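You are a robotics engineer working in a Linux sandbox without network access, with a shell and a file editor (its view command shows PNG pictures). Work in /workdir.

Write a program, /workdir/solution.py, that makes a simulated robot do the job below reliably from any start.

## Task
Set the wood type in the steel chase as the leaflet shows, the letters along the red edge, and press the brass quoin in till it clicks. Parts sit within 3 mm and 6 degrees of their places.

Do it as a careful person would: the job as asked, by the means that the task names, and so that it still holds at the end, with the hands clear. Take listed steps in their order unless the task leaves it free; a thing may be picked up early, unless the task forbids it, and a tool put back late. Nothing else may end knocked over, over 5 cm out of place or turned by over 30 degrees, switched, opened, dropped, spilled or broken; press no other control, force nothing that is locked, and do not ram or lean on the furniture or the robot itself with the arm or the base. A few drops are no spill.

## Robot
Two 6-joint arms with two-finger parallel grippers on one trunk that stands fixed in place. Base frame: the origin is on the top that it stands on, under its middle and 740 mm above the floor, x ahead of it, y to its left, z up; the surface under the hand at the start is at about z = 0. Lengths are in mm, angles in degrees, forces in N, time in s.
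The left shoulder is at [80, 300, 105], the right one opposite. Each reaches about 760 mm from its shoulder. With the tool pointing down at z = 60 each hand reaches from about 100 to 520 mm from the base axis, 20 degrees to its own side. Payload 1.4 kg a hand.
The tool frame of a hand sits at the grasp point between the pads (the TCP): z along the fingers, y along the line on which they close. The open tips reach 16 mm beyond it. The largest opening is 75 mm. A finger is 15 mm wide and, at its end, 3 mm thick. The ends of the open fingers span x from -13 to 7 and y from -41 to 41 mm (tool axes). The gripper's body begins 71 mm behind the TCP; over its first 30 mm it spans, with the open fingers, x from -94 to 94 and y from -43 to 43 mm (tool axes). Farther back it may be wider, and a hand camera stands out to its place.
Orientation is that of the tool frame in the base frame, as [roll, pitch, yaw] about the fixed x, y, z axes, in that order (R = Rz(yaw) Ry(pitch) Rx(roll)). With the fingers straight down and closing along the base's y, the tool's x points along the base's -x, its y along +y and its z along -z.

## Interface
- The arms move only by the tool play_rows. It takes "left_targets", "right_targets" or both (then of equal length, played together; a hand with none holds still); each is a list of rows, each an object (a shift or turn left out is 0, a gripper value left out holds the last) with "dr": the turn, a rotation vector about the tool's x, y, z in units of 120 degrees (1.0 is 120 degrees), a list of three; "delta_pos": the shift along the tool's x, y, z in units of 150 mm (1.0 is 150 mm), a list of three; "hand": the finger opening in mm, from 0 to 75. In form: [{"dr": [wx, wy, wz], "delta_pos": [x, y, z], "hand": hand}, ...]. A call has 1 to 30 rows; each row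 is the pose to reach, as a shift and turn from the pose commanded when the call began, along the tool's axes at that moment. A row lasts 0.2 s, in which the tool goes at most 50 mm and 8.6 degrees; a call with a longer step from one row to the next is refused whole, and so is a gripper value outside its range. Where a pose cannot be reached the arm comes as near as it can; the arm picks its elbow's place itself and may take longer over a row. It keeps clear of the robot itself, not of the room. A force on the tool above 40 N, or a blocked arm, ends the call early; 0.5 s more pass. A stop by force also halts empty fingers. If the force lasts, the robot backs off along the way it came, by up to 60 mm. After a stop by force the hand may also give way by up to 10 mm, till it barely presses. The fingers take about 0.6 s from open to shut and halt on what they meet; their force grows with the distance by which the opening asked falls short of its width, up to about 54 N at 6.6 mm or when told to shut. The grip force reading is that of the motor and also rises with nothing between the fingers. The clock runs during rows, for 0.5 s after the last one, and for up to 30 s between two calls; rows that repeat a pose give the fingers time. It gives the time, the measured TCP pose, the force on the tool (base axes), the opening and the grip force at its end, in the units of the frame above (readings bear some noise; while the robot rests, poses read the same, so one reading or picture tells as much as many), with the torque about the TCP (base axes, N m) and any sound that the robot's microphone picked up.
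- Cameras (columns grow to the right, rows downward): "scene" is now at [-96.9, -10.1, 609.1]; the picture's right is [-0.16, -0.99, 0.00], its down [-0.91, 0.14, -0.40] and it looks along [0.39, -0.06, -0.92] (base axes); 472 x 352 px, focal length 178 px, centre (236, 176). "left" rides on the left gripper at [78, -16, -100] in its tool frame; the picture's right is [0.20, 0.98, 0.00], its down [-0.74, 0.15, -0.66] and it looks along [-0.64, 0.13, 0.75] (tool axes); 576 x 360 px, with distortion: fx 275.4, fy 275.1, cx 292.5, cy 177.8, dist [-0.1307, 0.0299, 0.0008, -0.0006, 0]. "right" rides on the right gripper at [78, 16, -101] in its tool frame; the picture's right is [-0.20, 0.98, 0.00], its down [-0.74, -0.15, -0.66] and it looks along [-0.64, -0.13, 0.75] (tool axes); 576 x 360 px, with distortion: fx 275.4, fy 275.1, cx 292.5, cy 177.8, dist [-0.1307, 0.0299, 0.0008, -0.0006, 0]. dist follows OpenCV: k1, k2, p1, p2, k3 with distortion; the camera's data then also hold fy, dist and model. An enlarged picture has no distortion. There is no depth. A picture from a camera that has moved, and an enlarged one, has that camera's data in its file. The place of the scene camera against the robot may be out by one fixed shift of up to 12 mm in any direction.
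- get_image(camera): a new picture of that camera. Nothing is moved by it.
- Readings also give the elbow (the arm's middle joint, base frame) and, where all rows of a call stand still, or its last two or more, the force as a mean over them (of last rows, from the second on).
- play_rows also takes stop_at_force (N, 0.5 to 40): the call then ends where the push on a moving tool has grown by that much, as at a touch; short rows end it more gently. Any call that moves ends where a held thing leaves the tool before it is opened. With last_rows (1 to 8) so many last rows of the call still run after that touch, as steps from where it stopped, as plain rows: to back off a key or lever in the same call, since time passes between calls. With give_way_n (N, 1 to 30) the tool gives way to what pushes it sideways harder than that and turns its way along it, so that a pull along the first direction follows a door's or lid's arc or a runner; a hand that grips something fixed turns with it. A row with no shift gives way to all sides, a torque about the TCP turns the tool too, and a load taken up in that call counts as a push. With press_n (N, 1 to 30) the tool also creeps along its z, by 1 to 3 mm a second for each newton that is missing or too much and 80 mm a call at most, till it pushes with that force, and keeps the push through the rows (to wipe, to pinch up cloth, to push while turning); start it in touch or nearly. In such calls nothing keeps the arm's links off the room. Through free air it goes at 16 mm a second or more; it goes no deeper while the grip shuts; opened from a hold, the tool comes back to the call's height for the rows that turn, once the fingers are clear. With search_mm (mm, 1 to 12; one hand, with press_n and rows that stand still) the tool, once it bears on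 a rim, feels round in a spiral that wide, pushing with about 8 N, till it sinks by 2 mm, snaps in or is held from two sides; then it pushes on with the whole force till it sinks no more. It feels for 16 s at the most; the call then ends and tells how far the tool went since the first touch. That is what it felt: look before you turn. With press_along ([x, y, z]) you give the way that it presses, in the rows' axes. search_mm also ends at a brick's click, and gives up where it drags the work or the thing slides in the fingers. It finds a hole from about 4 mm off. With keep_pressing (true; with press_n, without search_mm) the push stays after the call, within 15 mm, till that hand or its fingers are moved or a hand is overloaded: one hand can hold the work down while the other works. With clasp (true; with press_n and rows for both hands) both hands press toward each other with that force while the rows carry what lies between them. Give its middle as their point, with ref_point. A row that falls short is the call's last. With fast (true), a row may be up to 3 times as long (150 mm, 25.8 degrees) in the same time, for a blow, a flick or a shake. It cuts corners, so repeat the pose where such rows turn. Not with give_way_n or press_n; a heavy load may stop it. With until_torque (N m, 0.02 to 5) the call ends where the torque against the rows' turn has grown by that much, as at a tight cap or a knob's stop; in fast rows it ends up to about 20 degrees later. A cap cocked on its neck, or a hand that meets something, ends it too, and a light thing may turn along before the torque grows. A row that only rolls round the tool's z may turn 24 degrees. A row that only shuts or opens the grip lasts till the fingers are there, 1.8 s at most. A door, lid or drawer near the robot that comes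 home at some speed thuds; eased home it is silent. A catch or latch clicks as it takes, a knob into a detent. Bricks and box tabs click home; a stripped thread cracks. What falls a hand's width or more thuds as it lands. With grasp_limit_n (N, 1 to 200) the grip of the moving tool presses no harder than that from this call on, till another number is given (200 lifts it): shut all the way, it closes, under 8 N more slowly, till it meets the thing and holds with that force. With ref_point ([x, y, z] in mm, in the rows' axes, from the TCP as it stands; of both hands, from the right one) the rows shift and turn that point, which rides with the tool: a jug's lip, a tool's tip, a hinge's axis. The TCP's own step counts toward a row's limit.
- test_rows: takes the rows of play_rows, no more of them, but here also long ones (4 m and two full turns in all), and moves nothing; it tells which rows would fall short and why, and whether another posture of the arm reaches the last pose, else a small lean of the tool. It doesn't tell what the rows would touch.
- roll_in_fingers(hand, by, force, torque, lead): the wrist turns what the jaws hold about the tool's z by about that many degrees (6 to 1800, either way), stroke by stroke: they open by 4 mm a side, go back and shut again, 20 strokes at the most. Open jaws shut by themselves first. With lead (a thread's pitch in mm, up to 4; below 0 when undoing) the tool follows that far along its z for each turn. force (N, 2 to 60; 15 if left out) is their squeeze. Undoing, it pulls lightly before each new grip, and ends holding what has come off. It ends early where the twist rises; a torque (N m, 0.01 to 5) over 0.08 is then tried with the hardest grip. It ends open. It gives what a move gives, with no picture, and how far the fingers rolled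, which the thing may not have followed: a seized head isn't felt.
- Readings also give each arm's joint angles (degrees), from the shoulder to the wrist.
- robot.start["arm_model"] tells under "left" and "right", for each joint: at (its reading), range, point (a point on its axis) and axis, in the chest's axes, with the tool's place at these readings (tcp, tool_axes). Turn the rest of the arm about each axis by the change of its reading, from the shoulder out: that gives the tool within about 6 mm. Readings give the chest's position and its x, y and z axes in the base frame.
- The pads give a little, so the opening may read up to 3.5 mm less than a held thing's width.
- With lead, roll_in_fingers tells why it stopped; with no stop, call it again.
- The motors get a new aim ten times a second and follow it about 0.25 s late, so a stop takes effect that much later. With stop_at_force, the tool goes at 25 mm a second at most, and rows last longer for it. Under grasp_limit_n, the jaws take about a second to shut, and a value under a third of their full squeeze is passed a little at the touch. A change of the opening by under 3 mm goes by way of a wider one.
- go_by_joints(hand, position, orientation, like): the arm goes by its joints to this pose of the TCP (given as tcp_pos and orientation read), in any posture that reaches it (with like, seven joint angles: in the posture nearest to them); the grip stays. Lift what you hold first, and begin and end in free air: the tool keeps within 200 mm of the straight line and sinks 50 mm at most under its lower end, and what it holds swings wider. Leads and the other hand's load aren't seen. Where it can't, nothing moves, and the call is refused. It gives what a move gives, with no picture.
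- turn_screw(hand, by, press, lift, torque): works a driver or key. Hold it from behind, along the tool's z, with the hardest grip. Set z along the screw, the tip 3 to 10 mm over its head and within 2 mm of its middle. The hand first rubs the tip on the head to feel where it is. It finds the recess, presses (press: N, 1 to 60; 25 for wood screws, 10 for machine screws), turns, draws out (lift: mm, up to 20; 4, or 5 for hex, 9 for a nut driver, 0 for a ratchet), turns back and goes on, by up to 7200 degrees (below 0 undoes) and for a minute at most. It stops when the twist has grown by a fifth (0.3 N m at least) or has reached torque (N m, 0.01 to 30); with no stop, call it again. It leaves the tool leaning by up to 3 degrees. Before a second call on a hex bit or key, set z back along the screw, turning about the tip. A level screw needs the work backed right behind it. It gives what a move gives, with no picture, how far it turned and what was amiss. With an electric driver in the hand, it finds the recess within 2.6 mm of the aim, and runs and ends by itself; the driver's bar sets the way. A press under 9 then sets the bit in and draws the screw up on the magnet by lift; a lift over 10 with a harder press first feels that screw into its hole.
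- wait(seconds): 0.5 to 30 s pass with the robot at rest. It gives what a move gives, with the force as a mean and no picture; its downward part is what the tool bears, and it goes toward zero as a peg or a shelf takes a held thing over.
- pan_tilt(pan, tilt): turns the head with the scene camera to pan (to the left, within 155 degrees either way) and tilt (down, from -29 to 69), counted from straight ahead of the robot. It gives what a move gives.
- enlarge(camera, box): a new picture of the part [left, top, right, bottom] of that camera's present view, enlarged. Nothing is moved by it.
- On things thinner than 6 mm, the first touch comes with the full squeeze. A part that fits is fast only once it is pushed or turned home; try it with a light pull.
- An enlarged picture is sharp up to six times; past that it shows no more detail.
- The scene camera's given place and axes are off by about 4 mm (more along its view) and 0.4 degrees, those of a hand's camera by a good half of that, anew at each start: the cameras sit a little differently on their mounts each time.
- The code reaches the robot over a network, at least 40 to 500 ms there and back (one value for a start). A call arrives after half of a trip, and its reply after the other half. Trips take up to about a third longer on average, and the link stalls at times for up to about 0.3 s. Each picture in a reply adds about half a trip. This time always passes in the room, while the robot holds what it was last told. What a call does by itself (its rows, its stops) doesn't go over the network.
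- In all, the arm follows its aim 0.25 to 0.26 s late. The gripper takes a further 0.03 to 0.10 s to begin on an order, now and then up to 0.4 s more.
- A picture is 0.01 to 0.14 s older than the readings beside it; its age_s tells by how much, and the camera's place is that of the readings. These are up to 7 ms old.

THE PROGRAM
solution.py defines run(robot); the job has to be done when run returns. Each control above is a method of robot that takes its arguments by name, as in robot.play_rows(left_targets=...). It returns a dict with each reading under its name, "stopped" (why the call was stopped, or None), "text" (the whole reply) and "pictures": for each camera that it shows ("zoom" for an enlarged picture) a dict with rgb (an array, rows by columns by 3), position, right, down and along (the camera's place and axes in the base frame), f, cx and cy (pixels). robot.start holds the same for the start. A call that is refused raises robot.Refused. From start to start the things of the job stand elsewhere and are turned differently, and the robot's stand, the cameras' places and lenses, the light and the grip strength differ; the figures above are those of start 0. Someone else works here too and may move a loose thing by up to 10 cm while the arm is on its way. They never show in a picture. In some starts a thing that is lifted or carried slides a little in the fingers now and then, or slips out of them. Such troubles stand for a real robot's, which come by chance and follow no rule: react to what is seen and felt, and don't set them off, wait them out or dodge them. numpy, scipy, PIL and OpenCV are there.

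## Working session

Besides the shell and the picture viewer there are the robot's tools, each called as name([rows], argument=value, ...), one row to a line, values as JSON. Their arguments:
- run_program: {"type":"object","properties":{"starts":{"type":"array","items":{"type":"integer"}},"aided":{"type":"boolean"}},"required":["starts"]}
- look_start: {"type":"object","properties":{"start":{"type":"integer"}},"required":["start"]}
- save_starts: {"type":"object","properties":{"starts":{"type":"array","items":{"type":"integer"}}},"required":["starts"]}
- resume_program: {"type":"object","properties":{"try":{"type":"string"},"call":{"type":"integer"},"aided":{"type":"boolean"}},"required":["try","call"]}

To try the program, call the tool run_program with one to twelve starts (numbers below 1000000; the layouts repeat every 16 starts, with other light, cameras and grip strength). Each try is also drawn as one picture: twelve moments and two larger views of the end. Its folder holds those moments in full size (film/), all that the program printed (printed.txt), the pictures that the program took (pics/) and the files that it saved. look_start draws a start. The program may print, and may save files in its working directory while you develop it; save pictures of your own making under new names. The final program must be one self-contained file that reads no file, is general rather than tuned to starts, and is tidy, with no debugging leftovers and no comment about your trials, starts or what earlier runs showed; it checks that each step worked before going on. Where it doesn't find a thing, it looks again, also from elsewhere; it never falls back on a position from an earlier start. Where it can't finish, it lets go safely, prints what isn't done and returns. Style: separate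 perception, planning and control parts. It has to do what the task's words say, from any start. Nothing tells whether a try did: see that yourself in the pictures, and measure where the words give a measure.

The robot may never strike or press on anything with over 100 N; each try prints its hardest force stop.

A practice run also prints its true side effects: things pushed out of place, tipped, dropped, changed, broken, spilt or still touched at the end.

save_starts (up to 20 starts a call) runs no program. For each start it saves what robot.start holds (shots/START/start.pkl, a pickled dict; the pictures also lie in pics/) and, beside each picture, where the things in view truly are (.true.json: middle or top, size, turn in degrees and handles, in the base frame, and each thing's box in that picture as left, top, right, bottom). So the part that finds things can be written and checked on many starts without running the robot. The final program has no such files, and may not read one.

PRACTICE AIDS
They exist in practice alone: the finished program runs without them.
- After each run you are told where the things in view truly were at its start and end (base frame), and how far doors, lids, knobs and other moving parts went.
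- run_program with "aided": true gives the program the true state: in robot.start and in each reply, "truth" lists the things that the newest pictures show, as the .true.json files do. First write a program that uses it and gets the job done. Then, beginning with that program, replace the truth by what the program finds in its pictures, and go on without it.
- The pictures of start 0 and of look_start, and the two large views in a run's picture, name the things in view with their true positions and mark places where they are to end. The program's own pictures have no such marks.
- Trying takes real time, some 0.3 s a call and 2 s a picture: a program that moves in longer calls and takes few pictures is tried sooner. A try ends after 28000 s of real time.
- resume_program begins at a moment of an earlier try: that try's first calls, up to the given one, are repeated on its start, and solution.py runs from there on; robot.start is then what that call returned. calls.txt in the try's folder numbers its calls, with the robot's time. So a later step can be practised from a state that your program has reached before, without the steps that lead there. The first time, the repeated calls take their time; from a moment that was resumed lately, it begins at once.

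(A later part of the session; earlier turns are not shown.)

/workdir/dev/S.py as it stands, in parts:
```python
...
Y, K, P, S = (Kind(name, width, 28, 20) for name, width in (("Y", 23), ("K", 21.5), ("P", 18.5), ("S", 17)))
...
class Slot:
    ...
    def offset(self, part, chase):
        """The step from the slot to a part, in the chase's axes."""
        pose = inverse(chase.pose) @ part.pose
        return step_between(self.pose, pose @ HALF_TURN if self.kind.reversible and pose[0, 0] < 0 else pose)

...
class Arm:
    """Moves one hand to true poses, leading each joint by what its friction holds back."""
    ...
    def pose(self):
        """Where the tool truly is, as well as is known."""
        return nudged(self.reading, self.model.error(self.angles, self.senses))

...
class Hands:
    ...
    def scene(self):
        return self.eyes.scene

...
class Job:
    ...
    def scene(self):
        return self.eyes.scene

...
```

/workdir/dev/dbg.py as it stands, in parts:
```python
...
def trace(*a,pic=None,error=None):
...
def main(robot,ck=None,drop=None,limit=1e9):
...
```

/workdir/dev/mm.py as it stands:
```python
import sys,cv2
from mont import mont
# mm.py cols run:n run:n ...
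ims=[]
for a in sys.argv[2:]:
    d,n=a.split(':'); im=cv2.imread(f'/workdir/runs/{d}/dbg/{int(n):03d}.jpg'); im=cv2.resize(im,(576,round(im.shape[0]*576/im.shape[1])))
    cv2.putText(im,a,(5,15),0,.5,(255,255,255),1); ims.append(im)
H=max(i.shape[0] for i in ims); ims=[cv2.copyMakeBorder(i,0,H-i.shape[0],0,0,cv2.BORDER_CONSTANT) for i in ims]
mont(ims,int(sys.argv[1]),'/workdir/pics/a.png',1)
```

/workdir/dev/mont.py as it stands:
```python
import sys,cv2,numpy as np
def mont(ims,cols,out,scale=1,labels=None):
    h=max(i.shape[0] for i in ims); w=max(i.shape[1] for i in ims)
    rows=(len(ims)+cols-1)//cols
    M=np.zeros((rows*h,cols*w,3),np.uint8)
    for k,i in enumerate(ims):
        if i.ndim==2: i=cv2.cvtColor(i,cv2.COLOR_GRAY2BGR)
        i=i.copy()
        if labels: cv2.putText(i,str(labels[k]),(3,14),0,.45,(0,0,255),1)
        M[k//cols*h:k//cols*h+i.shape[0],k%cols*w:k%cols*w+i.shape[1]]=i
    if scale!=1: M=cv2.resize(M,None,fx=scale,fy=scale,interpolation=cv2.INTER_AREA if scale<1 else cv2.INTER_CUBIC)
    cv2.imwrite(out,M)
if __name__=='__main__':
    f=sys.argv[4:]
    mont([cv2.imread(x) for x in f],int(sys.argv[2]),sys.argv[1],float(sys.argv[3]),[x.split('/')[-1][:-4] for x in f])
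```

```bash
cd /workdir; grep -n "== move strip" runs/051_start123/trace.txt; awk '/== move strip/{n++} n>=1' runs/051_start123/trace.txt | grep -v "settle\|look " | cut -c1-170 | tail -n +1 | head -150
```

```text
203:[327] == move strip [ 353. -260.   15.] right set 1.9 lean 0 0.0 
351:[565] == move strip [332. 236.  15.] left [241.  54.  15.] 6.5 lean 0 0 
363:[591] == move strip [241.  51.  15.] right set 1.9 lean 0 0.0 
368:[597] == move strip [243.  52.  15.] right set 1.9 lean 0 0.0 
[327] == move strip [ 353. -260.   15.] right set 1.9 lean 0 0.0 
[331] inspect strip 0.81 [ 0.1  0.1  0.   0.  -0.   0.2] #43
[331] rival strip 0.81 [ 0.1  0.1  0.   0.  -0.   0.2] #44
[340] gripped 6.6 8 56.0 
[344] chase 0.7 [-0.13 -0.52  0.    0.    0.    0.03] #45
[345] fit_held 0.73 [-0.  -0.1  0. ] across 0.0 swing 0.0 
[345] held strip 0.73 6.6 #46
[350] down [ -1.8 -10.4  -0.1  -0.2  -0.   -0.1] [-1.1 -0.4  4. ] 
[355] chase 0.72 [ 0.11 -0.13  0.    0.    0.   -0.01] #47
[356] check strip 0.74 [ -0.  -10.6   0.    0.1  -0.1  -0.6] #48
[356] step 6 strip 10.6 0 
[367] pushed [-1.1  2.7 -1.   0.4  0.4  0.3] [-2.3 -1.7 -1.6] 
[369] chase 0.78 [ 0.03  0.3  -0.   -0.   -0.    0.05] #49
[370] check strip 0.75 [ 0.  -0.3  0.  -0.  -0.  -0. ] #50
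[370] step 6 strip 0.3 1 
[373] chase 0.77 [-0.35  0.36  0.    0.   -0.    0.1 ] #51
[374] row #52
[374]    level/amiss 0.65 [ 0.1  0.4 -0.   0.  -0.  -0.5] 0.28 [ 3.6 -0.3  4.5 -0.  -4.3 -0.1] 
[374]    in row strip 0.65 [ 0.1  0.4 -0.   0.  -0.  -0.5] 
[374] step 7 bat None 0 
[374] == move bat [  92. -158.   10.] left [221.  54.  16.] 7.2 lean 20 0 
[380] inspect bat 0.87 [-0.2 -0.   0.  -0.   0.   0.1] #53
[384] gripped 35.1 36.0 55.7 
[389] fit_held 0.88 [-3.1  0.4  1.8] across 1.5 swing -0.6 
[389] held bat 0.88 35.1 #54
[395] step 7 bat None 0 
[395] == move bat [220.  54.  16.] right set 1.9 lean 0 0.0 
[401] inspect bat 0.92 [ 0.8 -1.   0.  -0.  -0.  -0.2] #55
[409] gripped 28.7 30 56.4 
[413] chase 0.65 [ 0.5  -0.27 -0.   -0.    0.   -0.16] #56
[414] fit_held 0.87 [ 0.2  0.1 -0.5] across 0.1 swing -0.1 
[414] held bat 0.87 28.7 #57
[419] down [-2.  -9.2 -0.4 -0.  -0.  -0.1] [0.8 0.7 4.5] 
[424] chase 0.67 [ 0.26  0.08 -0.   -0.    0.   -0.11] #58
[425] check bat 0.92 [  0.6 -10.4   0.    0.    0.1   0.1] #59
[425] step 7 bat 10.4 0 
[434] pushed [-1.1  1.  -0.9  0.3  0.8 -0.1] [-1.2  0.2  0.2] 
[436] chase 0.74 [-0.11  0.05 -0.   -0.    0.    0.03] #60
[437] check bat 0.91 [ 0.4 -0.2  0.   0.1  0.1 -0.1] #61
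[437] step 7 bat 0.2 1 
[437] step 8 word None 0 
[437] == move word [321.  61.  16.] left [241.  54.  16.] 6.5 lean 0 0 
[443] inspect word 0.9 [-0.5 -0.1  0.   0.  -0.   0.3] #62
[449] gripped 52.1 53.0 56.4 
[454] fit_held 0.9 [0.1 0.2 0.4] across -0.3 swing -0.1 
[454] held word 0.9 52.1 #63
[461] step 8 word None 0 
[461] == move word [242.  54.  16.] right set 1.9 lean 0 0.0 
[468] inspect word 0.89 [ 0.5  0.1  0.   0.   0.  -0.5] #64
[473] gripped 28.9 30 55.2 
[477] chase 0.64 [ 0.1  -0.66 -0.    0.    0.    0.07] #65
[478]    swung 0.36 0.83 
[478] fit_held 0.83 [-2.4  0.  -0.8] across 2.4 swing -0.1 
[478] held word 0.83 28.9 #66
[485] down [-2.  -8.6  0.3  0.2  0.1 -0.1] [-0.3  0.6  5.6] 
[490] chase 0.65 [ 0.3   0.13 -0.    0.    0.   -0.01] #67
[491] check word 0.89 [ -0.4 -10.    0.    0.    0.   -0.5] #68
[491] step 8 word 10.0 0 
[505] pushed [-2.8  2.5 14.6  1.2  1.   0.3] [-4.3  0.4 12. ] 
[507] chase 0.71 [-0.02  0.06 -0.    0.    0.   -0.05] #69
[508] check word 0.89 [ 0.6 -3.1  0.   0.1  0.  -0.9] #70
[508] step 8 word 3.2 1 
[519] pushed [-1.3  0.1 -1.1  0.   0.2 -0.2] [-1.5 -0.2  0.4] 
[521] chase 0.74 [ 0.02 -0.24 -0.    0.    0.   -0.06] #71
[522] check word 0.89 [ 0.4 -0.1  0.   0.1  0.  -0. ] #72
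[522] step 8 word 0.1 2 
[522] step 9 pumpkin None 0 
[522] == move pumpkin [ 309. -463.   16.] right set 1.9 lean 0 0.0 
[526] inspect pumpkin 0.92 [-0.4  0.5  0.   0.  -0.   0.4] #73
[533] gripped 29.2 30 55.9 
[537] chase 0.68 [ 0.23  0.56 -0.    0.    0.   -0.01] #74
[538] fit_held 0.88 [-0.6 -0.1 -0.3] across 0.7 swing -1.1 
[538] held pumpkin 0.88 29.2 #75
[545] down [-1.1 -9.4 -0.2  0.1  0.  -0. ] [-0.2  0.9  5.9] 
[550] chase 0.74 [ 0.13  0.03 -0.    0.    0.    0.13] #76
[551] check pumpkin 0.92 [  0.1 -10.4   0.    0.    0.   -1.8] #77
[551] step 9 pumpkin 10.7 0 
[558] pushed [-1.5  1.8 -1.5 -0.   0.5 -0. ] [-1.6 -1.4 -0.1] 
[560] chase 0.73 [-0.16 -0.16 -0.    0.    0.    0.04] #78
[561] check pumpkin 0.89 [-0.1 -0.4  0.   0.   0.  -0.2] #79
[561] step 9 pumpkin 0.4 1 
[564] chase 0.78 [-0.11  0.37 -0.    0.   -0.   -0.06] #80
[565] row #81
[565]    in row bat 0.88 [ 0.2 -0.4  0.   0.1  0.   0.2] 
[565]    flat/raised 0.78 0.8 [ 0.5 -0.2 -0.2 -0.6 -0.8 -0.4] 
[565]    in row word 0.78 [ 0.3 -0.3 -0.   0.1 -0.  -0.2] 
[565]    in row pumpkin 0.85 [ 0.3 -0.4 -0.   0.1 -0.  -0.5] 
[565] step 10 strip None 0 
[565] == move strip [332. 236.  15.] left [241.  54.  15.] 6.5 lean 0 0 
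[571] inspect strip 0.83 [ 0.2  0.2 -0.   0.1  0.1  0.1] #82
[571] rival strip 0.82 [ 0.2  0.2 -0.   0.1  0.2  0.1] #83
[576] gripped 7.0 8.0 56.0 
[581] fit_held 0.84 [-0.9  0.3  0. ] across 0.7 swing 0.0 
[581] held strip 0.84 6.9 #84
[591] step 10 strip None 0 
[591] == move strip [241.  51.  15.] right set 1.9 lean 0 0.0 
[597] inspect strip 0.69 [ 1.8  0.9  0.  -0.   0.  -0. ] #85
[597] rival strip 0.74 [  1.9   0.8  -0.    0.    0.  179.9] #86
[597] step 10 strip None 0 
[597] == move strip [243.  52.  15.] right set 1.9 lean 0 0.0 
[602] inspect strip 0.8 [-0.3  0.1  0.   0.  -0.   0.2] #87
[602] rival strip 0.79 [-0.4  0.2  0.   0.  -0.   0.2] #88
[607] gripped 7.2 8 56.0 
[611] chase 0.74 [ 0.11 -0.45 -0.    0.    0.    0.12] #89
[612] fit_held 0.61 [0.9 0.  0. ] across -0.7 swing -0.0 
[612] held strip 0.61 7.1 #90
[617] down [ 0.6 -9.2 -0.9 -0.4 -0.4 -0.1] [0.  2.4 6.9] 
[622] chase 0.73 [ 0.36 -0.18 -0.    0.    0.   -0.1 ] #91
[623] check strip 0.73 [ 0.  -9.  -0.  -0.  -0.  -0.9] #92
[623] step 10 strip 9.2 0 
[633] pushed [-1.3 -0.7 -1.9  0.   0.6  0.1] [-2.3 -1.2  0.5] 
[635] chase 0.73 [-0.1  -0.03 -0.    0.    0.    0.04] #93
[636] check strip 0.72 [ 0.  -0.2 -0.   0.  -0.  -0.1] #94
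[636] step 10 strip 0.2 1 
[639] chase 0.79 [ 0.01  0.67  0.   -0.   -0.   -0.06] #95
[640] row #96
[640]    level/amiss 0.6 [ 0.   0.3 -0.   0.   0.  -0.3] 0.27 [ 4.2 -0.2  4.5  0.  -4.3  0.3] 
[640]    in row strip 0.6 [ 0.   0.3 -0.   0.   0.  -0.3] 
[640] step 11 quoin None 0 
[640] == move quoin [165. 241.  16.] left [261.  94.  16.] 9.7 lean 0 0 
[646] inspect quoin 0.73 [-0.   0.   0.1  0.  -0.1  0. ] #97
[646] rival quoin 0.8 [-0.2  0.2 -0.   0.1 -0.1 -0.1] #98
[650] gripped 13.2 14.0 55.8 
[655]    swung 0.58 0.62 
[655] fit_held 0.58 [-0.3 -0.   0. ] across 0.3 swing 0.0 
[655] held quoin 0.58 13.2 #99
[663] step 11 quoin None 0 
[663] == move quoin [263.  93.  16.] right set 2.6 lean 0 0.0 
[669] inspect quoin 0.74 [ 0.4 -0.2  0.  -0.   0.  -0. ] #100
[669] rival quoin 0.76 [   0.8   -0.6   -0.    -0.     0.  -180. ] #101
[677] gripped 13.1 14 56.1 
[681] chase 0.74 [ 0.02 -0.61 -0.    0.    0.    0.17] #102
[682] fit_held 0.61 [-0.4  0.   0. ] across 0.4 swing 0.0 
[682] held quoin 0.61 13.1 #103
[692] deeper 7.8 [-1.3  2.4 14.6] 
[693] deeper 7.8 [-1.6  1.3 17.2] 
[694] down [ 3.2 -8.9  7.3 -1.  -0.6 -0.1] [-2.7  0.2 19.6] 
[699] chase 0.77 [ 0.13 -0.02 -0.    0.    0.   -0.06] #104
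[700] check quoin 0.73 [ 0.  -7.5 -0.  -0.   0.  -0.1] #105
[700] step 11 quoin 7.5 0 
[708] press 0 [-0.2 -0.5 -0.  -0.  -0.2 -0.1] [ 0.5 -0.1  0.4] 
[709] press 8 [ 1.  -0.3 -7.9 -0.  -0.3 -0.2] [0.1 0.2 0.9] 
[710] press 16 [  0.8   0.2 -12.8  -0.1  -0.3  -0.1] [0.9 0.9 5.3] 
[711] press 24 [  1.6  -0.3 -13.1  -0.1  -0.3  -0.3] [ 0.5  0.8 11. ] 
[712] press 32 [  1.2  -0.1 -13.4   0.2  -0.5  -0.2] [ 0.4  1.5 18.2] 
[713] press 40 [  1.3  -0.6 -13.7   0.1  -1.   -0.3] [-1.4  1.8 23.9] 
[714] press 48 [ -0.   -2.2 -15.2  -0.   -1.3  -0.3] [-2.4  1.4 27.6] 
[715] step 11 quoin 0.0 1 
[720] press 0 [-0.2 -0.4 -0.8 -0.1  0.1  0.1] [-0.6  0.3  1.1] 
[721] press 8 [ 0.1 -0.3 -8.7 -0.1  0.   0.2] [-0.9  0.2  1.4] 
```

```bash
cd /workdir; awk '/^\[681\]/{n=1} n>=1' runs/051_start123/trace.txt | cut -c1-170 | head -90; python3 dev/mm.py 3 051_start123:96 051_start123:102 051_start123:103 051_start123:104 051_start123:105 051_start123:106 051_start123:107 051_start123:108 051_start123:109
```

```text
[681] look right (array([-0.3,  0.3,  0.1]), True) 
[681] chase 0.74 [ 0.02 -0.61 -0.    0.    0.    0.17] #102
[682] fit_held 0.61 [-0.4  0.   0. ] across 0.4 swing 0.0 
[682] held quoin 0.61 13.1 #103
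[686]    settle 3 [-0.1  0.1 -1.1 -0.4  0.  -0. ] 
[691]    settle 3 [-7.5 -1.3  1.7  0.   2.1 -0.1] 
[692] deeper 7.8 [-1.3  2.4 14.6] 
[693] deeper 7.8 [-1.6  1.3 17.2] 
[694] down [ 3.2 -8.9  7.3 -1.  -0.6 -0.1] [-2.7  0.2 19.6] 
[699] look right (array([-0.1,  0. , -0.3]), True) 
[699] chase 0.77 [ 0.13 -0.02 -0.    0.    0.   -0.06] #104
[700] check quoin 0.73 [ 0.  -7.5 -0.  -0.   0.  -0.1] #105
[700] step 11 quoin 7.5 0 
[707]    settle 3 [-0.   0.3  0.4 -0.1 -0.1 -0.1] 
[708] press 0 [-0.2 -0.5 -0.  -0.  -0.2 -0.1] [ 0.5 -0.1  0.4] 
[709] press 8 [ 1.  -0.3 -7.9 -0.  -0.3 -0.2] [0.1 0.2 0.9] 
[710] press 16 [  0.8   0.2 -12.8  -0.1  -0.3  -0.1] [0.9 0.9 5.3] 
[711] press 24 [  1.6  -0.3 -13.1  -0.1  -0.3  -0.3] [ 0.5  0.8 11. ] 
[712] press 32 [  1.2  -0.1 -13.4   0.2  -0.5  -0.2] [ 0.4  1.5 18.2] 
[713] press 40 [  1.3  -0.6 -13.7   0.1  -1.   -0.3] [-1.4  1.8 23.9] 
[714] press 48 [ -0.   -2.2 -15.2  -0.   -1.3  -0.3] [-2.4  1.4 27.6] 
[715] step 11 quoin 0.0 1 
[719]    settle 1 [ 0.3 -0.6 -0.5  0.1 -0.2 -0. ] 
[720] press 0 [-0.2 -0.4 -0.8 -0.1  0.1  0.1] [-0.6  0.3  1.1] 
[721] press 8 [ 0.1 -0.3 -8.7 -0.1  0.   0.2] [-0.9  0.2  1.4] 
[722] press 16 [  0.4   0.1 -12.8  -0.    0.1   0.2] [0.9 0.2 4.1] 
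[723] press 24 [  0.7  -0.1 -13.3  -0.1  -0.    0.3] [ 0.3  0.9 11.1] 
[724] press 32 [  1.   -0.1 -13.3  -0.1  -0.3   0.2] [-0.9  1.8 17. ] 
[725] press 40 [  1.   -0.4 -13.7  -0.   -0.9   0.1] [-1.3  1.9 22.7] 
[726] press 48 [ -0.6  -2.  -15.2  -0.3  -1.    0.1] [-3.1  1.6 27.7] 
[727] step 11 quoin 0.0 2 
[732]    settle 2 [-0.5 -0.5 -1.3 -0.3  0.3  0. ] 
[733] press 0 [-1.7  0.2 -0.6 -0.2  0.3  0.1] [ 1.2 -0.8  0.1] 
[734] press 8 [-1.3  1.  -8.5  0.1  0.   0.1] [-0.1 -0.4  0.8] 
[735] press 16 [ -0.5   1.7 -12.8  -0.    0.1   0.1] [-0.8  0.4  5.4] 
[736] press 24 [ -0.7   1.8 -13.2   0.1   0.    0. ] [ 0.7  2.2 12.5] 
[737] press 32 [ -0.7   1.8 -13.4   0.1  -0.1  -0.1] [-0.8  1.  17.2] 
[738] press 40 [ -0.3   1.1 -13.6   0.2  -0.7  -0.3] [-0.8  2.1 22.9] 
[739] press 48 [ -0.9   0.4 -14.7  -0.1  -1.2  -0.3] [-1.9  0.3 26.7] 
[740] step 11 quoin 0.0 3 
[743] look right (array([-0.2, -0.2,  0.1]), True) 
[743] chase 0.7 [ 0.01  0.37 -0.    0.   -0.   -0.12] #106
[744] row #107
[744]    level/amiss 0.19 [-0.   1.8  0.  -0.   0.   0. ] 0.19 [ 1.3  1.4  7.  -0.   0.  -0.2] 
[744]    in row quoin 0.19 [-0.   1.8  0.  -0.   0.   0. ] 
[744] seed [ 218. -167.   20.] 0.63 quoin 0.64 [ 222. -106.   19.] 0 
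[744] step 11 quoin 5.0 3 
[749] look right (array([-0.1,  0.3,  0.1]), True) 
[750] seed [ 217. -101.   20.] 0.92 quoin 0.74 [ 215. -111.   28.] 0 
[750] scan [ 222. -106.    6.] 1 [] #108
[750] TROUBLE no hand can take hold of the quoin 
[751] step 11 quoin None 3 
[751] == move quoin [ 215. -111.   28.] right set 2.2 lean 0 0.0 
[754] sync True 
[757] sync True 
[758] look right (array([-0.7,  0.5,  0.1]), True) 
[759] inspect quoin 0.69 [-0.1 -0.1 -0.2 -0.1 -0.  -0.1] #109
[759] rival quoin 0.74 [  0.9   5.1  -6.6   0.   -0.  179.9] #110
[759] step 11 quoin 10.6 3 
[759] == move quoin [ 216. -106.   22.] right set 4.2 lean 0 0.0 
[762] look right (array([ 0.2, -0.4, -0.4]), True) 
[763] inspect quoin 0.73 [-1.  -2.6  6.5 -0.  -0.  -0. ] #111
[763] rival quoin 0.73 [ 0.2 -0.  -0.  -0.  -0.  -0.2] #112
[765]    settle 0 [-1.3  0.1  1.6  0.   0.  -0.1] 
[770]    settle 3 [ 0.4  1.3 -0.8  0.1 -0.3  0. ] 
[771] gripped 13.3 14 56.0 
[775] look right (array([0.2, 0.4, 0.1]), True) 
[775] chase 0.73 [ 0.28 -0.5  -0.   -0.    0.   -0.01] #113
[776]    swung 0.58 0.71 
[776] fit_held 0.58 [1.1 0.1 0. ] across -0.9 swing -0.0 
[776] held quoin 0.58 13.3 #114
[779]    settle 2 [-0.2  0.3  0.1 -0.2  0.1  0.1] 
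[783]    settle 3 [-0.3 -0.3  0.6  0.3 -0.1  0.2] 
[784] down [-1.3 -0.6  6.9  0.6 -0.4  0. ] [-1.   2.  11.1] 
[789] look right (array([0. , 0.1, 0.1]), True) 
[789] chase 0.76 [ 0.05 -0.22 -0.    0.    0.    0.19] #115
[790] check quoin 0.76 [ 0.   2.4  0.  -0.1  0.  -0.5] #116
[790] step 11 quoin -2.4 0 
[797]    settle 3 [ 0.8 -0.6  1.5 -0.4  0.1  0. ] 
[798] press 0 [ 1.2 -0.5  6.9 -0.1 -0.5  0. ] [ 0.8  1.5 10.2] 
[799] press 8 [ 1.2 -0.5  6.5  0.2 -1.   0. ] [-0.3  1.8 15.4] 
[800] press 16 [ 1.7 -0.7  6.   0.5 -1.8 -0.1] [-0.4  0.8 18.9] 
[801] press 24 [ 1.9 -0.8  5.6  0.4 -2.1 -0.1] [-1.4  1.  24.3] 
[802] press 32 [ 1.  -2.5  3.2 -0.  -2.2 -0.1] [-1.9  2.1 28.3] 
[803] step 11 quoin 0.0 1 
[809]    settle 3 [ 0.3 -0.6  1.4 -0.1 -0.  -0.2] 
[810] press 0 [ 0.7 -0.5  6.8 -0.1 -0.3 -0.2] [0.7 1.1 8.5] 
[811] press 8 [ 0.6 -0.2  6.4 -0.3 -0.7 -0.2] [-0.1  2.  14.6] 
[812] press 16 [ 0.4 -0.4  6.   0.1 -1.5 -0.3] [-1.1  0.9 18.8] 
[813] press 24 [ 1.2 -0.8  5.7  0.2 -2.  -0.4] [-2.7  1.1 24.4] 
```

View /workdir/pics/a.png

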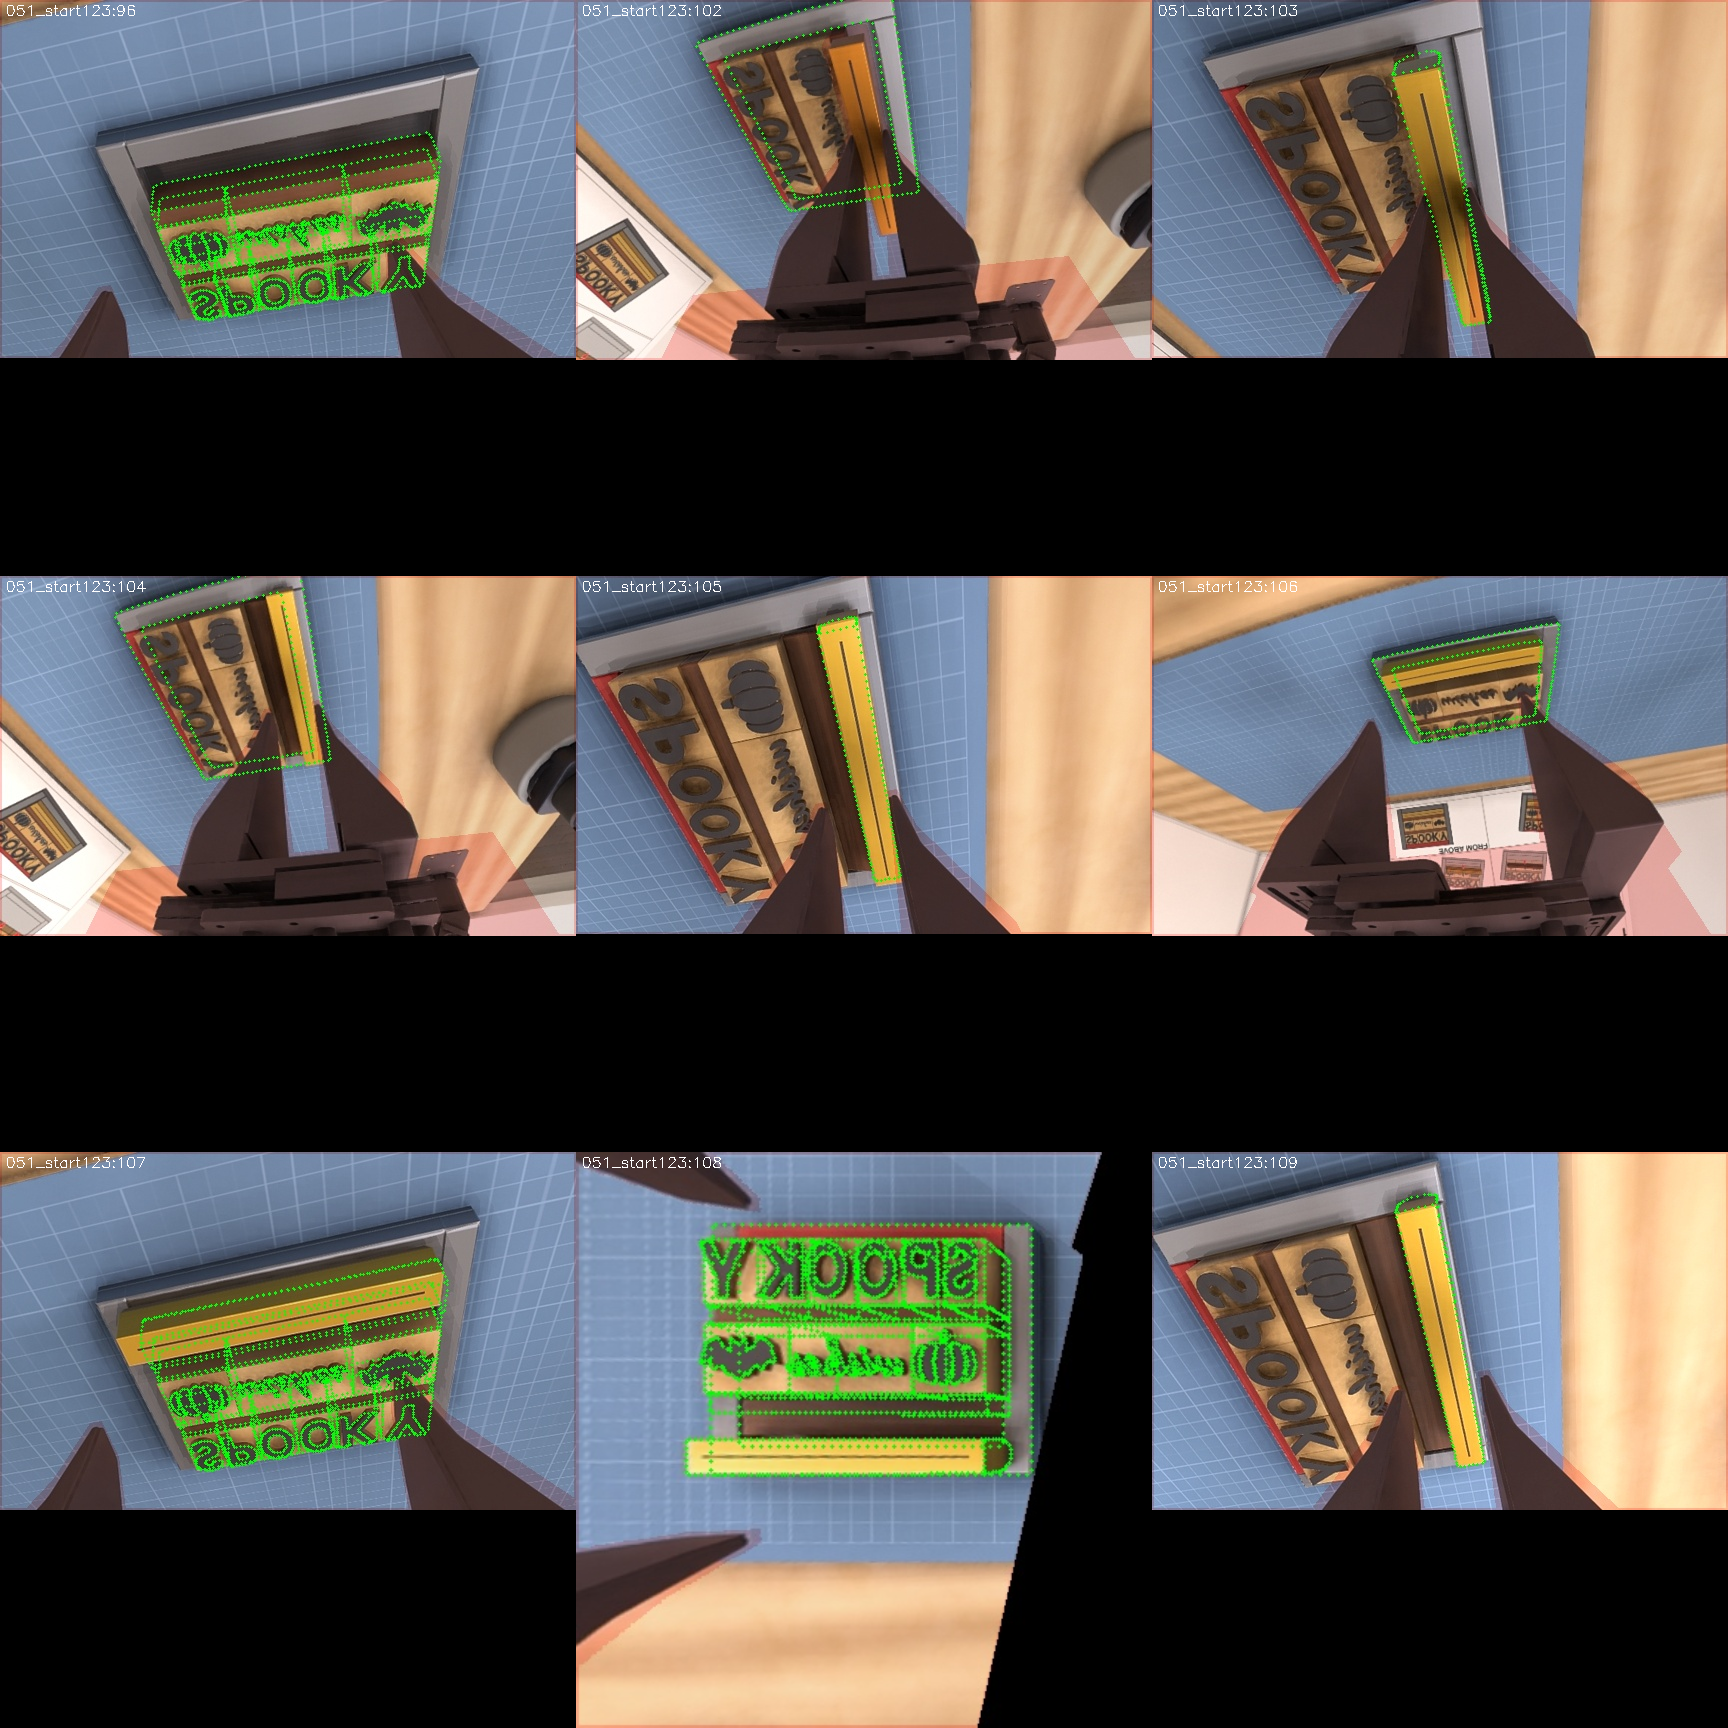

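```bash
cd /workdir; sed -n 680,700p runs/051_start123/calls.txt | cut -c1-250; ls runs/051_start123/ runs/051_start123/ck | tr '\n' ' '; grep -n "def setting_grasps" -A28 src/p6_plans.py; grep -n "def can_set" -A16 src/p6_plans.py; for r in runs/04[1-6]_start* runs/051_start*; do echo -n "$r: "; awk '/held quoin/{s=""} /held quoin/{f=1} f&&/settle|deeper|down/{s=s" | "$0} /check quoin/{if(f){print s; exit}}' $r/trace.txt | sed 's/  */ /g' | cut -c1-230; done
```

```text
680 1092.0 s play_rows
681 1092.4 s get_image
682 1093.2 s enlarge
683 1094.8 s play_rows
684 1096.2 s play_rows
685 1097.6 s play_rows
686 1099.0 s play_rows
687 1101.2 s play_rows
688 1102.8 s play_rows
689 1104.4 s play_rows
690 1106.0 s play_rows
691 1107.5 s play_rows
692 1111.7 s play_rows
693 1113.5 s play_rows
694 1115.3 s play_rows
695 1116.4 s play_rows
696 1118.1 s play_rows
697 1119.5 s play_rows
698 1121.3 s play_rows
699 1121.8 s get_image
700 1122.7 s enlarge
runs/051_start123/: calls.txt ck dbg film film.png pics printed.txt solution.py trace.txt  runs/051_start123/ck: 1021.pkl 1028.pkl 1034.pkl 1043.pkl 1052.pkl 1107.pkl 124.pkl 154.pkl 179.pkl 210.pkl 217.pkl 239.pkl 273.pkl 298.pkl 323.pkl 327.pkl 356.pkl 370.pkl 374.pkl 38.pkl 395.pkl 425.pkl 43.pkl 437.pkl 461.pkl 491.pkl 508.pkl 522.pkl 551.pkl 561.pkl 565.pkl 591.pkl 597.pkl 623.pkl 636.pkl 640.pkl 663.pkl 68.pkl 700.pkl 715.pkl 727.pkl 740.pkl 744.pkl 751.pkl 759.pkl 790.pkl 803.pkl 815.pkl 823.pkl 827.pkl 834.pkl 840.pkl 849.pkl 858.pkl 869.pkl 874.pkl 880.pkl 889.pkl 898.pkl 96.pkl 171:def setting_grasps(arm, kind):
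172-    """The holds by which an arm sets a part: across its depth, with the fingers clear of its left neighbour."""
173-    facing = -arm.outward
174-    if kind.is_block:
175-        offset = max((13.5 if facing > 0 else 8) - kind.width / 2, 0)
176-    else:
177-        offset = 10 * facing        # so that the hand's camera sees one end
178-    pose = pose_of([offset, 0, SET_TIPS + 3 * (kind is QUOIN) + TIP], tool_axes(-EY * facing, -EZ))
179-    poses = [pose, HALF_TURN @ pose] if kind.reversible else [pose]
180-    return [Grasp(arm, pose, kind.depth) for pose in poses]
181-
182-
183-def setting_costs(space, chase, arms, slot):
184-    """How awkward a slot is for each arm that reaches it."""
185-    tools = {arm: shifted(chase.pose @ slot.pose @ setting_grasps(arm, slot.kind)[0].pose, EZ * 45) for arm in arms}
186-    costs = {arm: 1.5 * space.pose_cost(arm, tool, slot.kind.depth) for arm, tool in tools.items()}
187-    return {arm: cost for arm, cost in costs.items() if cost < math.inf}
188-
189-
190-def moving_grasps(arm, part):
191-    """Holds across either of a part's level sides, with the hand upright or leaning. The plain ones are
192-    at its middle; others are higher up, or toward the ends of a long part."""
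193-    kind = part.kind
194-    upward = np.abs(part.pose[2, :3]).argmax()
195-    down = -np.eye(3)[upward] * np.sign(part.pose[2, upward])
196-    sizes = kind.high - kind.low
197-    leans = (0, 10, 20, 29, STEEPEST, 45)
198-    rises, offsets = (0, 0.2 * sizes[upward]), (0,) if kind.is_block else (10, 35, -35)
199-    if part.is_on_end:
215:def can_set(arm, kind, grasp):
216-    """Whether a hold, as it has turned out, is near enough to one for setting."""
217-    steps = [step_between(planned.pose, grasp) for planned in setting_grasps(arm, kind)]
218-    return any(abs(x) < (4 if kind.is_block else 15) and -3.5 < z < 5 and norm(swing) < 12 for x, _, z, *swing in steps)
219-
220-
221-def put_down_pose(kind, rest, grasp, ground):
222-    """How a part is held as it is let go to fall into a pose of rest; None where it wouldn't."""
223-    tool = rest @ grasp
224-    excess = lean_of(tool) - steepest(Thing(kind, rest))
225-    if excess > (18 if kind.is_block else 6):
226-        return None
227-    if excess > 0 and kind.is_block:
228-        rest = nudged(rest, np.r_[0, 0, 0, unit(np.cross(tool[:3, 2], -EZ)) * excess])
229-    return ground.rested(kind, rest)
230-
231-
runs/041_start92:  | [697] settle 1 [ 0.1 0.5 -0.2 0.3 0.3 -0.2] | [700] settle 2 [-0.5 0.2 -0.6 0. 0.2 -0.2] | [701] down [-2.4 -1.5 3.9 -0.1 -0.1 0.2] [0.1 2. 9.4] 
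runs/041_start93:  | [595] settle 2 [-0.2 0.1 -0.5 0.2 0.1 -0.2] | [600] settle 3 [-0.9 -0.4 -0.4 0.1 -0. -0.2] | [601] down [ 3.1 -0.1 2.7 0.5 -1.4 -0. ] [ 0.1 -1.6 4.9] 
runs/041_start94:  | [676] settle 3 [ 0.7 0.4 -0.4 -0.2 0.3 0.1] | [680] settle 3 [-0.2 -0.4 -1.4 -0.4 0.2 0. ] | [681] down [ 0.5 -1.7 0.9 0.1 -1. 0.5] [-0.6 -0.1 6.1] 
runs/041_start95:  | [498] settle 3 [-0.7 1.2 -1.2 0.2 0.1 0.3] | [502] settle 3 [-0.4 0.3 -0.4 0.1 0.1 0. ] | [503] down [ 3.2 -0.8 2.1 0. -1.5 0.1] [-0.8 -0.2 2.9] 
runs/041_start96:  | [628] settle 0 [ 0.2 -0.8 0. 0.1 0.1 -0.1] | [629] settle 0 [ 0.1 -0.1 -0.7 0.3 0.1 -0.1] | [630] down [-0.3 -0.1 1.4 0.4 -1. 0. ] [0.3 0.9 8.7] 
runs/041_start97:  | [603] settle 1 [-0.3 0.4 -1.7 -0.2 0.1 -0. ] | [608] settle 3 [-0.7 0. -0.5 -0.1 0.1 0.2] | [609] down [-0.2 -1.5 3.6 0.3 -0.8 0.2] [-1.2 1.1 9.7] 
runs/042_start100:  | [583] settle 0 [-0.5 -0.4 0.1 0.2 0. -0.1] | [587] settle 3 [-0.1 0.7 -1. 0.1 0.1 -0.1] | [588] down [ 1.8 -0.5 1.5 0.6 -0.6 0. ] [-0.6 -0.3 5.5] 
runs/042_start101:  | [604] settle 3 [ 0.2 0.7 -0.8 0. -0.1 -0.2] | [605] settle 0 [ 0.2 -0.7 -0.5 0.1 -0. 0. ] | [606] down [ 1.3 -0.1 1.4 0.2 -0.9 -0.1] [ 0.6 -0.1 2.7] 
runs/042_start102:  | [706] settle 1 [ 0.3 0.2 1. 0.3 0.1 -0. ] | [707] settle 0 [-0.3 0.5 0.6 0.3 0. 0.1] | [708] down [-2.1 -0.2 2.3 0.5 -0.3 0.1] [-1. 0.3 7. ] 
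runs/042_start103:  | [678] settle 3 [ 0.8 0.3 -1.1 -0.1 -0.3 -0. ] | [680] settle 1 [-0.4 0.6 -1.4 0.1 0.4 -0. ] | [681] down [ 0.4 -0.1 1.7 0.3 -0.9 0.3] [-1.2 -1.2 5.9] 
runs/042_start98:  | [597] settle 3 [ 0.5 -0.5 -1.3 0.3 0.1 -0.1] | [600] settle 2 [ 0.3 -0.3 -0.4 0.1 0.1 -0.2] | [601] down [ 0.8 0.4 4.4 0.2 -1.3 0.1] [ 0.8 -1.3 3.9] 
runs/042_start99:  | [531] settle 3 [-0.1 0.7 0.9 -0. 0.1 0.3] | [533] settle 1 [ 0.1 -0.1 -0.1 -0.1 -0.1 0.2] | [534] down [ 1.6 -0.3 3. -0.1 -1.4 0. ] [ 0.9 -1.7 6.3] 
runs/043_start104:  | [746] settle 2 [ 0.3 0.3 -1.1 -0.1 -0.1 0. ] | [747] settle 0 [-0.2 0.4 -0.2 0.1 -0. -0.1] | [748] down [ 1.2 -0.3 2.4 0.2 -0.7 -0.1] [-0.8 -0.4 8.2] 
runs/043_start105:  | [828] settle 3 [ 0.2 -0.2 -0.4 0.1 0.1 0.1] | [830] settle 1 [ 0.2 0.7 0.9 -0.1 -0. -0. ] | [831] down [ 3. 0.2 3.4 0.4 -1.3 -0.2] [ 0.5 -1. 3.7] 
runs/043_start106:  | [817] settle 3 [ 0.3 1. 0.5 0.3 -0.4 0.2] | [821] settle 3 [ 0.2 0.1 -0.5 -0.1 0. 0.1] | [822] down [ 0.4 -0.9 2.9 -0. -1. 0.1] [-0.4 1.3 9.4] 
runs/043_start107:  | [652] settle 1 [-0.3 0.3 -1.4 -0.1 0.1 0. ] | [653] settle 0 [-0.1 -0.1 0.1 0. -0.1 -0.1] | [654] down [-0.9 -0.9 1.9 -0.3 -0.6 -0.3] [-1.2 1.3 6.2] 
runs/043_start108:  | [784] settle 3 [-0.4 0.3 0.2 -0.1 -0. 0. ] | [788] settle 3 [ 0. -0.2 -0.3 0.1 -0. -0. ] | [789] down [-3.1 -1.2 2.9 -0.3 -0.1 -0.1] [-0.5 3.1 8.9] 
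runs/043_start109:  | [636] settle 3 [-0.5 0.7 -0.2 0.1 -0. -0.1] | [637] settle 0 [-0.5 0. 0.1 0.2 0.1 -0.1] | [638] down [ 1.3 -0.1 3.3 0.4 -1. -0.2] [-1. -0.6 3.8] 
runs/044_start110: runs/044_start111:  | [603] settle 3 [ 1.3 1.3 -0.1 0.2 -0.2 0.3] | [604] settle 0 [ 0.3 -0.4 -0.2 0. 0.1 0.1] | [605] down [ 3.2 -0.3 2. 0.4 -1.6 -0.1] [0. 0.4 3.7] 
runs/044_start112:  | [775] settle 0 [ 0.2 -0.6 -1.2 0.2 0.5 -0.4] | [777] settle 1 [-0.3 -0. -0.3 -0.1 0.2 -0.1] | [778] down [-0.3 -0.1 3.6 0.5 -1.1 0.2] [-0.4 2.1 9.2] 
runs/044_start113:  | [699] settle 0 [-0.1 -0.4 -1.7 0.5 0.3 -0.4] | [700] settle 0 [ 0.3 0.4 1.6 0.4 0.2 -0.2] | [701] down [ 0.4 -0.3 2.4 0.1 -1. 0.2] [-0.6 1.8 8.1] 
runs/044_start114:  | [700] settle 3 [ 0.6 -0.1 -0. -0.2 -0.2 -0. ] | [701] settle 0 [ 0.2 -0.4 1.5 -0.3 -0.1 -0. ] | [702] down [ 2. 0.3 4.4 0.5 -1.3 -0. ] [ 0.7 -1. 4. ] 
runs/044_start115:  | [607] settle 3 [-0.8 -1.5 0.1 -0.2 -0. -0.3] | [612] settle 3 [-0.6 1.3 -0.9 0.4 0.2 -0. ] | [613] down [ 1.6 -1. 2.1 0.2 -1.3 -0.3] [-1. 1. 4.2] 
runs/045_start110:  | [852] settle 3 [ 0. 0.8 -1.7 -0. 0.1 0.1] | [853] settle 0 [ 0.2 0.1 0.4 -0. 0.1 -0.1] | [854] down [ 0.7 -0.9 1.6 0.1 -0.8 -0. ] [-0.5 0.4 6.2] 
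runs/046_start116:  | [706] settle 1 [-0.1 0.6 -0.7 -0.1 -0.2 -0.1] | [707] settle 0 [-0.1 0.2 -0.3 -0.1 0.3 0.3] | [708] down [ 0.4 -0.8 0.7 0.2 -0.5 -0.3] [-1.1 -0.3 5.7] 
runs/046_start117:  | [836] settle 3 [-0.1 0.4 0.7 -0.1 -0.1 0.2] | [839] settle 2 [ 0.1 -0.8 -0.7 -0.2 -0. -0.2] | [840] down [ 0.9 0.4 3.6 0.2 -1.4 0. ] [0.2 0.6 2.8] 
runs/046_start118:  | [928] settle 1 [-0.5 0.4 -0.4 0.1 0.1 -0.1] | [933] settle 3 [-0.7 -0.4 -1.3 -0.4 0.2 -0.3] | [934] down [-1.6 -1.6 1. 0. -0.4 0.1] [-1.8 1.7 5.3] 
runs/046_start119:  | [895] settle 3 [ 0.2 0.5 -2. 0.2 -0.1 -0. ] | [898] settle 2 [-0.1 0.3 -1.5 0.3 0.1 -0. ] | [899] down [ 0.1 -0.6 2.5 0.4 -0.3 -0. ] [-0.6 -0.6 9. ] 
runs/046_start120:  | [799] settle 0 [-0.7 0.3 1.6 0.4 0. -0.1] | [803] settle 3 [ 0.4 -0.5 -0.6 0.2 0. 0.1] | [804] down [-0.1 -0.7 2.8 0.3 -0.4 0.1] [-0.8 -0.2 9.7] 
runs/046_start121: runs/051_start122:  | [749] settle 3 [ 0.3 0.7 1. 0.2 -0.3 0.3] | [754] settle 3 [ 0.5 -0.6 -1.3 -0.3 -0.3 -0.2] | [755] down [-3.2 0.6 3.7 0.4 -0.2 -0.1] [0.6 0.9 9.7] 
runs/051_start123:  | [686] settle 3 [-0.1 0.1 -1.1 -0.4 0. -0. ] | [691] settle 3 [-7.5 -1.3 1.7 0. 2.1 -0.1] | [692] deeper 7.8 [-1.3 2.4 14.6] | [693] deeper 7.8 [-1.6 1.3 17.2] | [694] down [ 3.2 -8.9 7.3 -1. -0.6 -0.1] [-2.7 0.2 19.6] 
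runs/051_start124:  | [783] settle 3 [ 0.3 -0.6 -0.6 -0.4 -0.2 -0. ] | [788] settle 3 [-0.8 0.5 -0. -0.1 0.3 -0. ] | [789] down [ 0.3 -1.6 0.6 -0.1 -0.7 0. ] [0.2 0.2 6.5] 
runs/051_start125:  | [620] settle 3 [ 0.5 0.6 -1.3 0.2 -0.1 0.1] | [624] settle 3 [-0.2 0.3 -1.7 0.1 -0.1 -0.1] | [625] down [ 1.8 -0.6 1.3 0.2 -1.1 0.2] [ 0.6 -1.5 2.8] 
runs/051_start126:  | [696] settle 3 [-0.2 0.6 0.4 -0.1 0.3 -0. ] | [697] settle 0 [ 0.1 0.2 0.1 0.2 -0. -0.2] | [698] down [-2.2 0.4 2.8 0.4 -0.2 0.1] [-0.8 1.9 8.8] 
runs/051_start127:  | [602] settle 2 [ 0.8 0.1 0.2 0.3 -0.3 -0.1] | [607] settle 3 [-0.4 -0.2 -1.3 0.1 -0. -0.1] | [608] down [ 1.5 0. 2.5 0.4 -1. -0.2] [ 0.9 -0.8 6. ] 
```

```bash
cd /workdir; cat > solution.py <<'E'
import sys
sys.path.insert(0,'/workdir/dev')
import dbg, S, numpy as np
def run(robot):
    play=S.Arm.play
    def logged(self,commands,opening=None):
        play(self,commands,opening)
        job=dbg.R[0].job
        if self.held and dbg.R[0].n>=681:
            sl=job.slot; part=S.replace(self.held,pose=self.pose@self.held.pose)
            r=robot.get_image(camera=self.side)
            tr=[(t.get('name'),t.get('middle'),t.get('turn')) for t in r.get('truth',[]) if 'strip' in t.get('name','') or 'quoin' in t.get('name','')]
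            dbg.trace('PLAY',len(commands),sl.offset(part,job.scene.chase).round(1),self.force,tr)
    S.Arm.play=logged
    dbg.main(robot,'/workdir/runs/051_start123/ck/663.pkl',None,700)
E
```

```text
(no output)
```

resume_program(try="051_start123", call=663, aided=true)

```text
start 123: the program ran to its end; ended at 1129 s after 49 calls; force stops 0; side effects: none; picture: runs/052_start123/film.png
truly, at the start (base frame, mm): letter y block middle [436.0, -162.0, 18.0], turned -166.0 degrees; letter k block middle [178.0, 23.0, 18.0], turned -37.0 degrees; letter o block middle [450.0, -58.0, 18.0], turned 107.0 degrees; letter o block middle [169.0, -167.0, 18.0], turned 145.0 degrees; letter p block middle [386.0, 128.0, 18.0], turned 155.0 degrees; bat block middle [95.0, -157.0, 12.0], turned 150.0 degrees; word block middle [324.0, 62.0, 18.0], turned 102.0 degrees; pumpkin block middle [312.0, -461.0, 18.0], turned 173.0 degrees; spacing strip middle [336.0, 237.0, 15.0], turned 76.0 degrees; spacing strip middle [357.0, -259.0, 15.0], turned -5.0 degrees; spring quoin middle [169.0, 243.0, 16.0], turned -142.0 degrees; type project board middle [315.0, -105.0, 3.0], turned -90.0 degrees; steel chase middle [265.0, -105.0, 12.0], turned -90.0 degrees; type leaflet middle [592.0, -116.0, 133.0], turned -90.0 degrees
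truly, at the end (base frame, mm): letter y block middle [297.0, -56.0, 21.0], turned -90.0 degrees; letter k block middle [297.0, -78.0, 21.0], turned -90.0 degrees; letter o block middle [297.0, -120.0, 21.0], turned 90.0 degrees; letter o block middle [297.0, -99.0, 21.0], turned -90.0 degrees; letter p block middle [297.0, -139.0, 21.0], turned -90.0 degrees; letter s block middle [297.0, -157.0, 21.0], turned -90.0 degrees; bat block middle [260.0, -63.0, 21.0], turned -90.0 degrees; word block middle [260.0, -107.0, 21.0], turned -90.0 degrees; pumpkin block middle [260.0, -149.0, 21.0], turned -90.0 degrees; spacing strip middle [241.0, -105.0, 18.0], turned -90.0 degrees; spacing strip middle [279.0, -105.0, 18.0], turned 90.0 degrees; spring quoin middle [230.0, -105.0, 20.0], turned -90.0 degrees; steel chase middle [267.0, -105.0, 12.0], turned -90.0 degrees; type project board middle [315.0, -105.0, 3.0], turned -90.0 degrees; type leaflet middle [592.0, -116.0, 133.0], turned -90.0 degrees
limit
calls 700 cpu 1 MB 156
```

```bash
cd /workdir; cut -c1-330 runs/052_start123/trace.txt | tail -32
```

```text
[663] step 11 quoin None 0 
[663] == move quoin [263.  93.  16.] right set 2.6 lean 0 0.0 
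[668] look right (array([ 0.1, -0.3, -0.8]), True) 
[669] inspect quoin 0.77 [ 0.4 -0.2  0.   0.   0.  -0. ] #1
[669] rival quoin 0.77 [   0.9   -0.5   -0.    -0.     0.  -180. ] #2
[674]    settle 3 [ 0.1  0.2  1.6 -0.3 -0.   0. ] 
[677]    settle 2 [ 0.1  0.2 -1.   0.  -0.  -0.1] 
[678] gripped 13.2 14 55.8 
[681] PLAY 22 [ 5.9  0.1 39.  -0.1 -0.5  0.1] [ 1.   1.8 -1.1] [('spacing strip', None, None), ('spacing strip', None, None), ('spring quoin', None, None)] 
[682] look right (array([-0.5,  0.5,  0.2]), True) 
[682] chase 0.75 [-0.03 -0.56 -0.    0.    0.    0.06] #3
[683] fit_held 0.61 [-0.5  0.2  0. ] across 0.4 swing 0.0 
[683] held quoin 0.61 13.2 #4
[684] PLAY 2 [ 6.5 -0.6 30.3 -0.6 -4.8 -0.2] [ 0.  -0.8 -2. ] [('spacing strip', None, None), ('spacing strip', None, None), ('spring quoin', None, None)] 
[685] PLAY 2 [ 3.6 -0.2 32.7  0.1 -4.7 -0.1] [-0.7 -0.4 -1.6] [('spacing strip', None, None), ('spacing strip', None, None), ('spring quoin', None, None)] 
[686] PLAY 2 [ 5.2 -1.1 33.3 -0.1 -5.1 -0. ] [-0.4 -0.5 -1.6] [('spacing strip', None, None), ('spacing strip', None, None), ('spring quoin', None, None)] 
[687] PLAY 2 [ 5.2 -0.9 34.  -0.3 -4.8 -0. ] [-0.1  0.8 -1.2] [('spacing strip', None, None), ('spacing strip', None, None), ('spring quoin', None, None)] 
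[687]    settle 3 [-0.2  0.5  1.7  0.2  0.3 -0. ] 
[688] PLAY 7 [ 7.1 -2.5  7.4 -0.6 -5.2  0.1] [-0.4 -0.4 -0.9] [('spacing strip', None, None), ('spacing strip', None, None), ('spring quoin', None, None)] 
[689] PLAY 2 [ 6.6 -2.3  5.7 -0.3 -5.4 -0.1] [ 0.5 -1.3  0.2] [('spacing strip', None, None), ('spacing strip', None, None), ('spring quoin', None, None)] 
[690] PLAY 2 [ 6.4 -2.6  6.5 -0.3 -5.4  0.3] [ 0.3  0.7 -1.2] [('spacing strip', None, None), ('spacing strip', None, None), ('spring quoin', None, None)] 
[691] PLAY 2 [ 6.  -2.2  7.5 -0.2 -5.2  0. ] [-2.4 -0.6 -2.2] [('spacing strip', None, None), ('spacing strip', None, None), ('spring quoin', None, None)] 
[692] PLAY 2 [ 5.7 -1.9  7.6 -0.1 -5.1  0.1] [-1.9 -0.4 -1.8] [('spacing strip', None, None), ('spacing strip', None, None), ('spring quoin', None, None)] 
[692]    settle 3 [-1.3  0.1 -0.6 -0.1  0.1  0.1] 
[693] PLAY 16 [-1.6 -2.1  3.1 -0.2 -0.4  0.1] [-0.1  1.   9.7] [('spacing strip', None, None), ('spacing strip', None, None), ('spring quoin', None, None)] 
[693] down [-1.6 -2.1  3.1 -0.2 -0.4  0.1] [-0.1  1.   9.7] 
[694] PLAY 1 [-0.8 -2.2  3.8 -0.2 -0.5  0.1] [-0.5  0.9  0.8] [('spacing strip', None, None), ('spacing strip', None, None), ('spring quoin', None, None)] 
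[698] look right (array([ 0.2, -0.1, -0. ]), True) 
[698] chase 0.81 [ 0.22 -0.15 -0.    0.    0.    0.06] #5
[699] check quoin 0.78 [ 0.  -1.6  6.   0.   0.1 -0.2] #6
[699] step 11 quoin 1.6 0 
```

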